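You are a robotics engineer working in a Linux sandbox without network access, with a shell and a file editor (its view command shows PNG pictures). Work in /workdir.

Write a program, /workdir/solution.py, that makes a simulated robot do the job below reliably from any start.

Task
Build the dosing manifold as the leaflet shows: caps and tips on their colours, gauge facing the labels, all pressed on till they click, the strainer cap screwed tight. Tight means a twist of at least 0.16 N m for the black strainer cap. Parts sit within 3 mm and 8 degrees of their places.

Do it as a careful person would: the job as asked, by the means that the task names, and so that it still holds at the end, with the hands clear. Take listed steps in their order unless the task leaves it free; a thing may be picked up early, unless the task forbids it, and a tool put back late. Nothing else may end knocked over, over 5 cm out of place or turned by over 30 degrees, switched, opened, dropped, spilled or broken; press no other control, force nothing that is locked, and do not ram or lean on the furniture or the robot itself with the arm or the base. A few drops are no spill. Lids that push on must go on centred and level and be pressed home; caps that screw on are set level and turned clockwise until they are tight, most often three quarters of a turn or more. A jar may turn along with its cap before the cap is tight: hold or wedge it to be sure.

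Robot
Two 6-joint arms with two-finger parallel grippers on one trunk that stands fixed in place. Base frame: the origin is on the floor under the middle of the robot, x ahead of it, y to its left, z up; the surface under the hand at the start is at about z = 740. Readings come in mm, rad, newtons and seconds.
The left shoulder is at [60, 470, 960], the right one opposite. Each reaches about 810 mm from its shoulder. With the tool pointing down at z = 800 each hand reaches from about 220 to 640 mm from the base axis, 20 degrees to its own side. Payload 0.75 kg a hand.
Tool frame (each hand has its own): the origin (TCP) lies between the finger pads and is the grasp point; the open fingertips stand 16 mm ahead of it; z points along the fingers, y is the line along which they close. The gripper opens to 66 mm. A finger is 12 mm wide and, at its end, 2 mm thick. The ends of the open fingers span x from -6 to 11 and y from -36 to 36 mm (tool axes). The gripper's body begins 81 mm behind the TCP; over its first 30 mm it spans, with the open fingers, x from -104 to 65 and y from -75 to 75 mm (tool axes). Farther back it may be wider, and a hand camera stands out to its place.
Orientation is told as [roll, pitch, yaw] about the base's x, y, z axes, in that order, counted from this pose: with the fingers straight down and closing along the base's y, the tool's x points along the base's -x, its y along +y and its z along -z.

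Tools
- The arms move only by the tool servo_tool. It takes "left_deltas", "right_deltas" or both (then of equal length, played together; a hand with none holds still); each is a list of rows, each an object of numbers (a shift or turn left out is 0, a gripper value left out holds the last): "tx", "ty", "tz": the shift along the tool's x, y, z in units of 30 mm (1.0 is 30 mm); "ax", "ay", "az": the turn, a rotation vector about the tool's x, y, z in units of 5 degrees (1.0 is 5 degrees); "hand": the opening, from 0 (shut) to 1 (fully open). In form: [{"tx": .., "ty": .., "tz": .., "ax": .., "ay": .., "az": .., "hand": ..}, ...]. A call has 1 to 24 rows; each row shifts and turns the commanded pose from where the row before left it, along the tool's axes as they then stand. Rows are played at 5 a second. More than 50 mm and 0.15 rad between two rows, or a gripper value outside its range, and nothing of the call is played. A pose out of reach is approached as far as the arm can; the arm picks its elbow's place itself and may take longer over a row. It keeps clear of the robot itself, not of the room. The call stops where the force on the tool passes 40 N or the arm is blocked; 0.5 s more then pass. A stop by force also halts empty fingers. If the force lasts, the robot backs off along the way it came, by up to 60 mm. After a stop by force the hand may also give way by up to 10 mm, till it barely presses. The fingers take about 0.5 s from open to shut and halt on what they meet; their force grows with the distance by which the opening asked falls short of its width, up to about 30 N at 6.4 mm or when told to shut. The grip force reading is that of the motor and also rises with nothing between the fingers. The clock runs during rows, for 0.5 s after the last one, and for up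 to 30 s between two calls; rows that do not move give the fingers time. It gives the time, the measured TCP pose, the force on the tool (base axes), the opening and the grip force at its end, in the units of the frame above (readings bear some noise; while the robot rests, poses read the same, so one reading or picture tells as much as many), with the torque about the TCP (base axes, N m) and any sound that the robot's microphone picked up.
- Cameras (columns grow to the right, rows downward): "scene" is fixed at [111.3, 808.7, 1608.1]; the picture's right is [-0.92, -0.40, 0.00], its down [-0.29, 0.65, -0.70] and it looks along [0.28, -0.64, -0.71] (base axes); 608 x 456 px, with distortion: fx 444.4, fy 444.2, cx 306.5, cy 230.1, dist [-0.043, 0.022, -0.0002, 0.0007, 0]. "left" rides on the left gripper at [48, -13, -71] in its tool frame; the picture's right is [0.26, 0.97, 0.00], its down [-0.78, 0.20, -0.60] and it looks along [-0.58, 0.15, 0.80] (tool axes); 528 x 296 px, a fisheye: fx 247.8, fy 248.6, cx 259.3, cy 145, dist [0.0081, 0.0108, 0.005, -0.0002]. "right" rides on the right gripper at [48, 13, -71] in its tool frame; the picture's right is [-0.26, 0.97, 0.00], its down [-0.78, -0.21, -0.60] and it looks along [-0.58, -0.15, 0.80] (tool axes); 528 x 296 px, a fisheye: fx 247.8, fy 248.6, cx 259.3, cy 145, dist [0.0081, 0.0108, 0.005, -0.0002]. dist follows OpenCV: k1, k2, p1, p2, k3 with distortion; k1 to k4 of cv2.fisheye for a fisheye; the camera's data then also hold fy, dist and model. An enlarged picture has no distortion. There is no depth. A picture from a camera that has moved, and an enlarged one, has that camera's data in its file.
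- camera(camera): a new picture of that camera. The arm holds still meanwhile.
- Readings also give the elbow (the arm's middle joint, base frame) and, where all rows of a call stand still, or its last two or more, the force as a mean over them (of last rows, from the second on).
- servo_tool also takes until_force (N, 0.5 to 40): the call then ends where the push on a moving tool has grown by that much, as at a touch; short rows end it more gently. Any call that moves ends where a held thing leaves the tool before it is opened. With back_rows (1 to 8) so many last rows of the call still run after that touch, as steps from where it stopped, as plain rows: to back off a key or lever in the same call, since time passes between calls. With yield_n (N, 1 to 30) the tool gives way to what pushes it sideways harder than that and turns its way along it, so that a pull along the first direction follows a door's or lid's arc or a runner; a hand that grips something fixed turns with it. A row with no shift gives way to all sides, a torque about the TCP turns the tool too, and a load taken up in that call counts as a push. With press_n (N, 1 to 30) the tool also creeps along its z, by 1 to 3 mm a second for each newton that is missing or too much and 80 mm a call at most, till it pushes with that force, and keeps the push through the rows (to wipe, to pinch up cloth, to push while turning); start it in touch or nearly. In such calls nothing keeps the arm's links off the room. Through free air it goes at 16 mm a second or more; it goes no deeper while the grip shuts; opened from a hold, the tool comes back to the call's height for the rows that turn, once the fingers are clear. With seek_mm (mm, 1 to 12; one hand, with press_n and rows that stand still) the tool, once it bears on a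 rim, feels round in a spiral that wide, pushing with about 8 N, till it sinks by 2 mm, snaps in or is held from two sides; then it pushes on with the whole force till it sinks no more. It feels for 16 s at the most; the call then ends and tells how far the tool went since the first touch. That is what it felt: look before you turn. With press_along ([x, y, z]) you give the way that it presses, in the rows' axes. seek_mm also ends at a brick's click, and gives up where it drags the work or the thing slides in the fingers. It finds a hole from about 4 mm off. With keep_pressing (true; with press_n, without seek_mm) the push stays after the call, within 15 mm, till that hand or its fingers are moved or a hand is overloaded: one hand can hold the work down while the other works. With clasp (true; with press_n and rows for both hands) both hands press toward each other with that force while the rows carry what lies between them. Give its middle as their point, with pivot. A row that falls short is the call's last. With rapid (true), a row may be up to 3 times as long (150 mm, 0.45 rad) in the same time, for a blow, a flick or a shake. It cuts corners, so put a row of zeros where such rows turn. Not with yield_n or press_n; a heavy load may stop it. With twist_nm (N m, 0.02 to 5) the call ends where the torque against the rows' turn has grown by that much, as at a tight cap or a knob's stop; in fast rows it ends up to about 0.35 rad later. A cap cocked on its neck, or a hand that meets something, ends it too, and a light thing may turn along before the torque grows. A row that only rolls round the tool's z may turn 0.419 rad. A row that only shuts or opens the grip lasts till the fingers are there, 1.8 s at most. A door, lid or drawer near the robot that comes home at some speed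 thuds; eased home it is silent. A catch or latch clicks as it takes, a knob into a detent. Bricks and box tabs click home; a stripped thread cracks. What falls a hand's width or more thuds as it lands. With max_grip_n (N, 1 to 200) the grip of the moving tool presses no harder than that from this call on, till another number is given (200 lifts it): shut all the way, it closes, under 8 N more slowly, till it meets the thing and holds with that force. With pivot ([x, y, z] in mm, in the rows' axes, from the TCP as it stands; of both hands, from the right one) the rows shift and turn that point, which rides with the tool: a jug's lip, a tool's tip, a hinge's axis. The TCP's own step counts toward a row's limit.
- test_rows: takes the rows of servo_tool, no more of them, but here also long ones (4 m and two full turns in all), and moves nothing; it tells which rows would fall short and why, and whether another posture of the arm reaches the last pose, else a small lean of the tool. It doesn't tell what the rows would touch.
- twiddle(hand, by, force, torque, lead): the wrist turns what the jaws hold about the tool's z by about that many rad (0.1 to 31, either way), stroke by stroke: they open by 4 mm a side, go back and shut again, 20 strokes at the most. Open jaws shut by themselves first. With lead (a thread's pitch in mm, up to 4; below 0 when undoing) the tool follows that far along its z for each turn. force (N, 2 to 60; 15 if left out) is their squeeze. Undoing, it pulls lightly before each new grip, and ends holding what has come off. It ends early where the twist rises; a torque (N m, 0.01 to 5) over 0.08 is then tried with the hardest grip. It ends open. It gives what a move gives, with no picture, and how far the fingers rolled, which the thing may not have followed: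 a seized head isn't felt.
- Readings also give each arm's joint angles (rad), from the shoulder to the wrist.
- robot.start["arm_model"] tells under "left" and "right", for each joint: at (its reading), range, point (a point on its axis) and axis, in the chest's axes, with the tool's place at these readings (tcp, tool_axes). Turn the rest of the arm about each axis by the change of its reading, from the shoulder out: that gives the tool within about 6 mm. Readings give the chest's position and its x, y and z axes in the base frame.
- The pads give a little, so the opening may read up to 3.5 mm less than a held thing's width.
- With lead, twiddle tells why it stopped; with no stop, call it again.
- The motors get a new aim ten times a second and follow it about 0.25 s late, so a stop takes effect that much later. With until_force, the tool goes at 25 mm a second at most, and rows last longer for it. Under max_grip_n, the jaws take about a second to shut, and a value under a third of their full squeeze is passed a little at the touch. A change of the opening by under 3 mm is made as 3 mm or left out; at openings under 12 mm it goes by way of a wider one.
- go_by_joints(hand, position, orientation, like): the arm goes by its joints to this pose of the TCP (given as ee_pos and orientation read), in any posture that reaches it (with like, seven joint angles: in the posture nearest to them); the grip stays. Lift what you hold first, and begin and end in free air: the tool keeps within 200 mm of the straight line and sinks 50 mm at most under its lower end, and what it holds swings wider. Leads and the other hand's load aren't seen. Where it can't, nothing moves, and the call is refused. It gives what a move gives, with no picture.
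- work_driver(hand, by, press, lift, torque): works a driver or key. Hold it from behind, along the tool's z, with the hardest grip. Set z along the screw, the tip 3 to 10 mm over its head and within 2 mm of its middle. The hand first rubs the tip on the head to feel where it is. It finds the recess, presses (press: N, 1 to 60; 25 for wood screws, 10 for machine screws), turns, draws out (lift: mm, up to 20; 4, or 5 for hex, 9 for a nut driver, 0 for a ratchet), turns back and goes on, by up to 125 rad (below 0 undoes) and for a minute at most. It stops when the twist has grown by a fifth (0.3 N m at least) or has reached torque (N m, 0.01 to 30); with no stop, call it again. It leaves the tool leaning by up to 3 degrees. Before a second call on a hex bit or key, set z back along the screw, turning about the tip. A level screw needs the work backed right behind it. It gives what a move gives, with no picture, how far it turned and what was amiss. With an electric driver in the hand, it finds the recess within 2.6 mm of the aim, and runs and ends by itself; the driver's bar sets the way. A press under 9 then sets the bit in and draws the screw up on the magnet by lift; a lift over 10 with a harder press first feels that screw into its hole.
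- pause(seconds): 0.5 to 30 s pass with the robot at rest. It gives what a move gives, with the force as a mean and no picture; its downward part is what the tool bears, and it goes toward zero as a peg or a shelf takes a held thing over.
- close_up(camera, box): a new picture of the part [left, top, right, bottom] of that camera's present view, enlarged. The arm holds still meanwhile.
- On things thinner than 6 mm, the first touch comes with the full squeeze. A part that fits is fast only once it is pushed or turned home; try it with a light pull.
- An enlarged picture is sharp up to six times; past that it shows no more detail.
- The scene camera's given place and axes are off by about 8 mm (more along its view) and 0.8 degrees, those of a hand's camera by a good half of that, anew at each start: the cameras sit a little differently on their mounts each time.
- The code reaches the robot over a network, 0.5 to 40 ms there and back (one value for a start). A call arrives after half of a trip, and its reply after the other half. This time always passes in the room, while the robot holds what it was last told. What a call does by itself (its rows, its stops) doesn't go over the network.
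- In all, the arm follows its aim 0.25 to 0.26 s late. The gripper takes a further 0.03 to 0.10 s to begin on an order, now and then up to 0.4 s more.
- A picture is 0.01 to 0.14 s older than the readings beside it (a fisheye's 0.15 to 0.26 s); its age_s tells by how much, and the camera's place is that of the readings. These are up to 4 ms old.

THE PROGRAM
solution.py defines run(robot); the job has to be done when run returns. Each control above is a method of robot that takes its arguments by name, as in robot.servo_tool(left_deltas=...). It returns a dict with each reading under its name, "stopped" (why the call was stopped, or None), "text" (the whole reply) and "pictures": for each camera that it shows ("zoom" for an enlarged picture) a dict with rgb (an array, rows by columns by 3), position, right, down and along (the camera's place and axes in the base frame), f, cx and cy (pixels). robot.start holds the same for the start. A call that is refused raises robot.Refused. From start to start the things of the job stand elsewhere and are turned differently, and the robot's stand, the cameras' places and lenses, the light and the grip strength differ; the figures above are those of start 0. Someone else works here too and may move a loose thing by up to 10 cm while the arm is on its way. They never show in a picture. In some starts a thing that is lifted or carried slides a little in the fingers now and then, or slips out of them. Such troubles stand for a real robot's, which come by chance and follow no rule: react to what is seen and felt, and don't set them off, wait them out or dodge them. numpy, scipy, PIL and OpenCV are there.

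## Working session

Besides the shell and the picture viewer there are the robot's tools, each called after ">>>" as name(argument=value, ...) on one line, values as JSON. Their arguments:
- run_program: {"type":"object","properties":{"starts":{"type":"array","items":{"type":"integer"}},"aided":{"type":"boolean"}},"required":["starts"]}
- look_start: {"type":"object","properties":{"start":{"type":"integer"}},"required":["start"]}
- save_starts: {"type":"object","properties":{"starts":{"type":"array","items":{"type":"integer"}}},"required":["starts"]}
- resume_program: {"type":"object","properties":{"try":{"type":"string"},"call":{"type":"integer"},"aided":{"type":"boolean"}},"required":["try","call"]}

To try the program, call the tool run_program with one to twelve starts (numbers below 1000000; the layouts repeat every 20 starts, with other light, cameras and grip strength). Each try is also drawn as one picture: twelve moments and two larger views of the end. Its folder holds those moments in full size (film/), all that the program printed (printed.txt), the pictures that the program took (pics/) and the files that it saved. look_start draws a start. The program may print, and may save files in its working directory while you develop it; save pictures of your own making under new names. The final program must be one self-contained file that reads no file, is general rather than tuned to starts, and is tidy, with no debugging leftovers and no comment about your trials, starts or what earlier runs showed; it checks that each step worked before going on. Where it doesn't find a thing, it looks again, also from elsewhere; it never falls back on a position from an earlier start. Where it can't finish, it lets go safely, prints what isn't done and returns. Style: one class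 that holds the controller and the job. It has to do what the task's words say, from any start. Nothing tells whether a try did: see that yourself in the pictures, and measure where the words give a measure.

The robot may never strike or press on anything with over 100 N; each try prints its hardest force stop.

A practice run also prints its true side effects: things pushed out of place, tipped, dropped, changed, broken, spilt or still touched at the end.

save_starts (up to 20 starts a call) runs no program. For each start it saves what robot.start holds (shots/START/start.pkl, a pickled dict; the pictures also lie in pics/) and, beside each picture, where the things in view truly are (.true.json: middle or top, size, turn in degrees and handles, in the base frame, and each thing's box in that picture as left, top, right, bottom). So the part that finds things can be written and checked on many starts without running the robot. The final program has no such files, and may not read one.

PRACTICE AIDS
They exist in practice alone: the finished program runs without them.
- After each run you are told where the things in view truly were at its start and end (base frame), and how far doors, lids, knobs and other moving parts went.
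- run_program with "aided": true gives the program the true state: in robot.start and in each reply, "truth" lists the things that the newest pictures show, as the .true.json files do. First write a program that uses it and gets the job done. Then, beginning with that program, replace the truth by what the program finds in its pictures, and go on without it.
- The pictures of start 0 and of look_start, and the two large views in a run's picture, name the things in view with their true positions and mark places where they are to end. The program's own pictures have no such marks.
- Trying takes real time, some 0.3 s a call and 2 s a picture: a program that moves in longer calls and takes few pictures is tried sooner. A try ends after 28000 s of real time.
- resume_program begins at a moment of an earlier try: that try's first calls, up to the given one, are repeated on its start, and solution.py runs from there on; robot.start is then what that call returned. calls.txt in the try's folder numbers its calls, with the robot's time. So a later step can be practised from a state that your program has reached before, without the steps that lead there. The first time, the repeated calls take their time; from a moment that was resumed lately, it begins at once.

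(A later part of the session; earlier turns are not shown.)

View /workdir/pics/final_hidden_a.png

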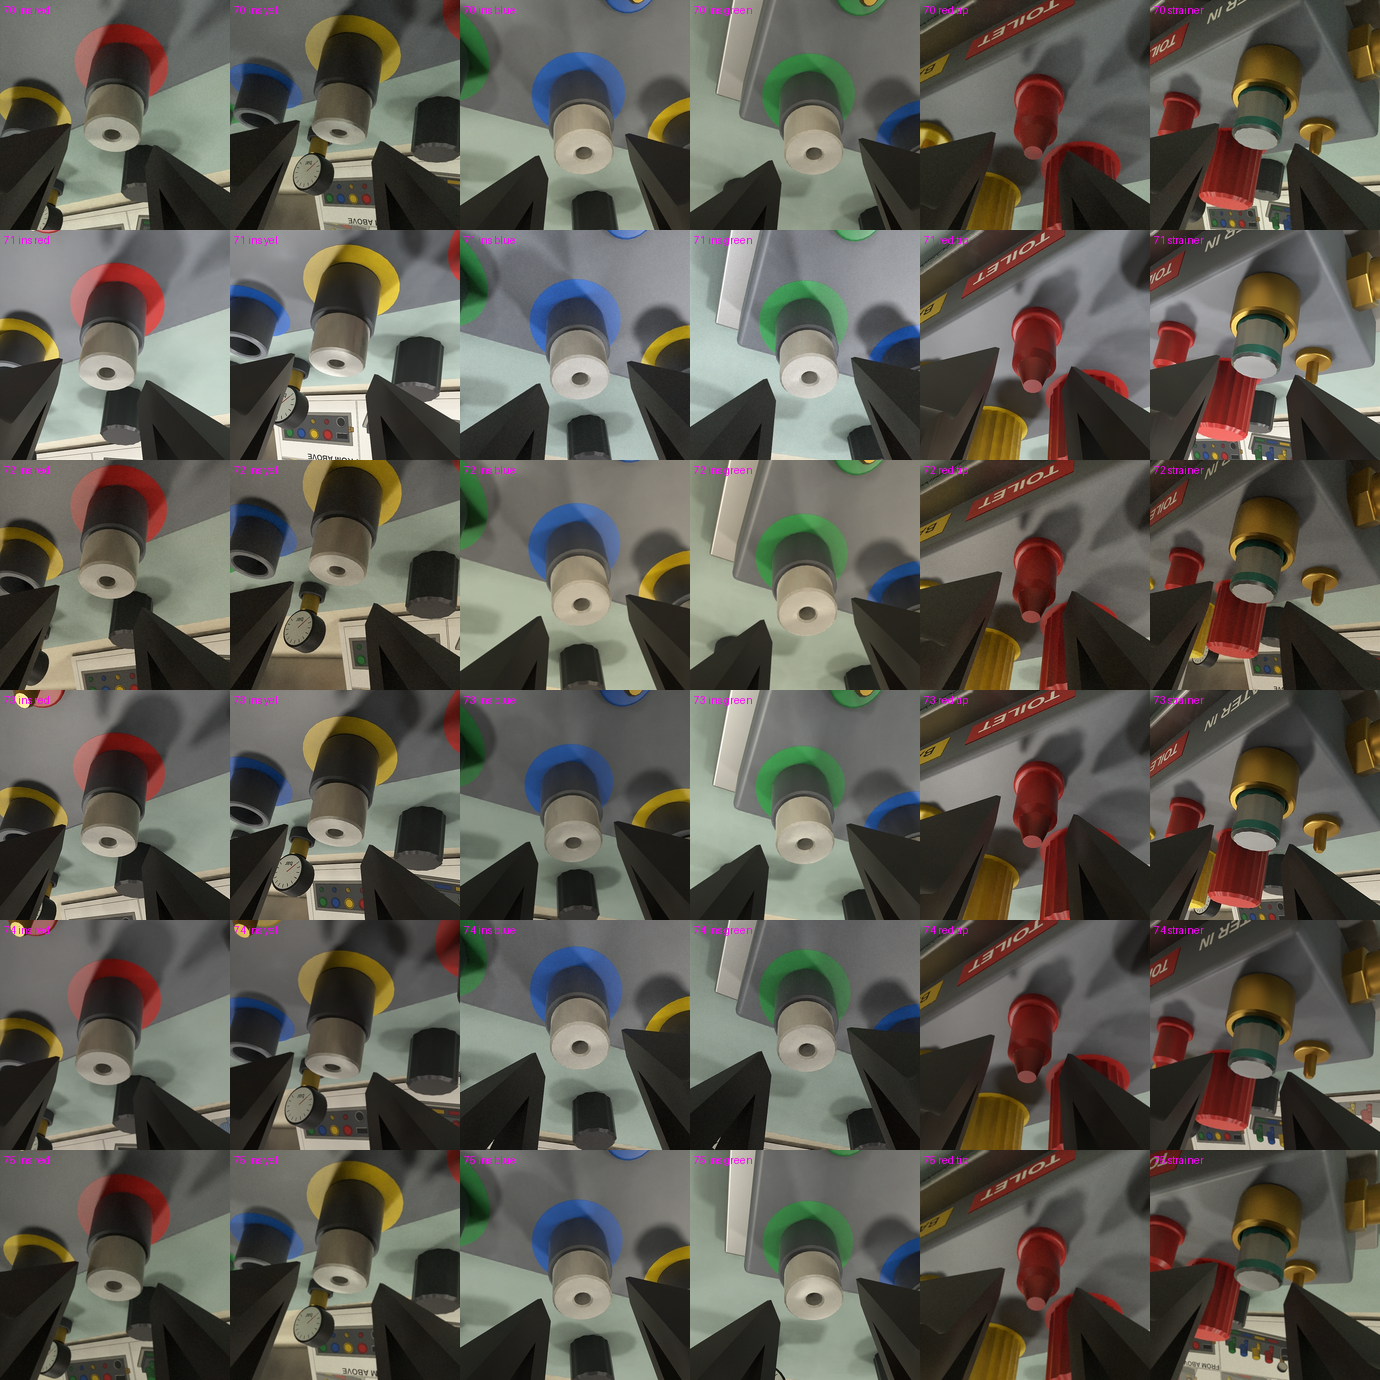

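View /workdir/pics/final_hidden_b.png

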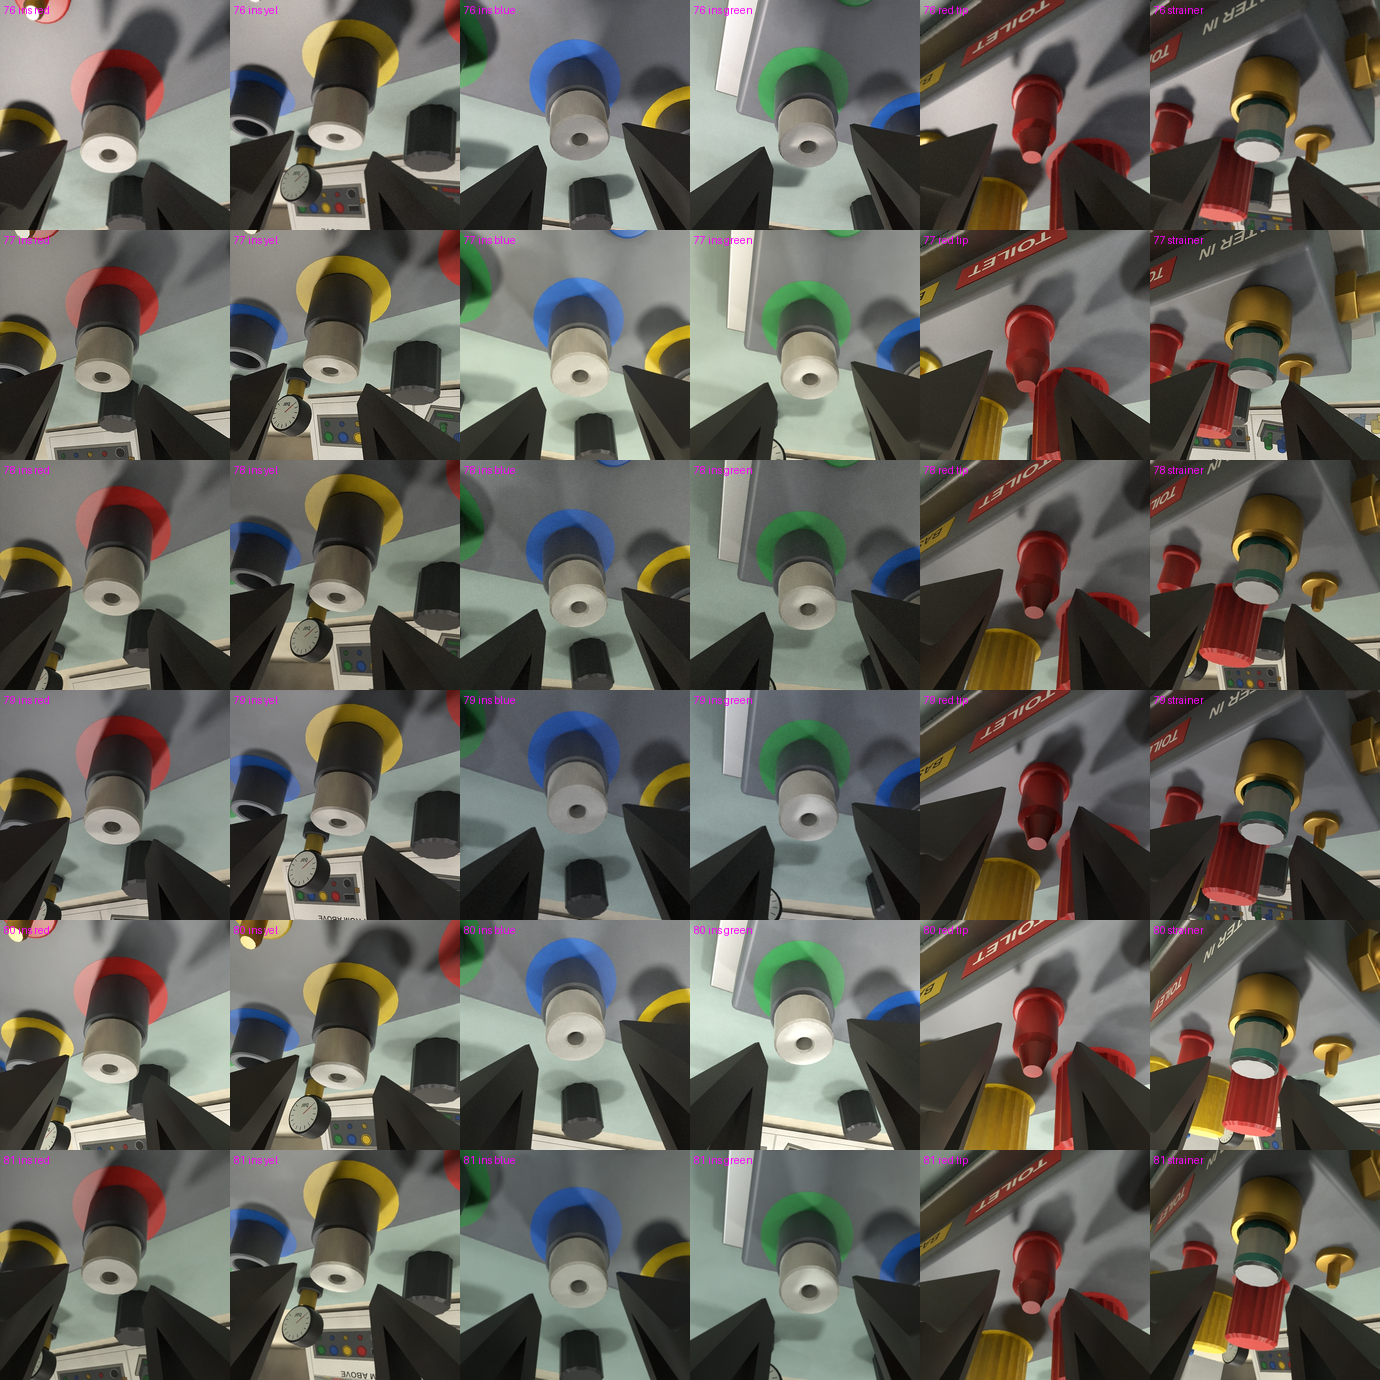

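```bash
cd /workdir; awk 'NF>4' runs/053_start75/calls.txt | cut -c1-220 | head; echo ---; for s in $(seq 70 81); do echo "$s: $(tr '\n' '|' < runs/053_start$s/printed.txt)"; done; echo ---; cmp solution.py runs/053_start75/solution.py && echo "same file as tested"; grep -nE 'open\(|pickle|truth|debug|TODO|trial|start [0-9]|import ' solution.py; grep -n '^class \|^def run' solution.py; grep -n 'print(' solution.py
```

```text
---
70: The manifold is built.|
71: The manifold is built.|
72: The manifold is built.|
73: The manifold is built.|
74: The manifold is built.|
75: The manifold is built.|
76: The manifold is built.|
77: The manifold is built.|
78: Setback with the strainer cap: the manifold was not made out.|The manifold is built.|
79: Setback with the insert for the blue socket: it slid too far in the fingers.|The manifold is built.|
80: The manifold is built.|
81: The manifold is built.|
---
same file as tested
6:from contextlib import suppress
7:from types import SimpleNamespace as Record
9:import cv2
10:import numpy as np
11:from scipy.spatial.transform import Rotation
739:class ManifoldBuilder:
1614:def run(robot):
1595:                print(f'Setback with the {what}: {setback}.')
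1597:                print(f'Leaving the {what}: {reason}.')
1611:        print(f'Not done: {", ".join(undone)}.' if undone else 'The manifold is built.')
```

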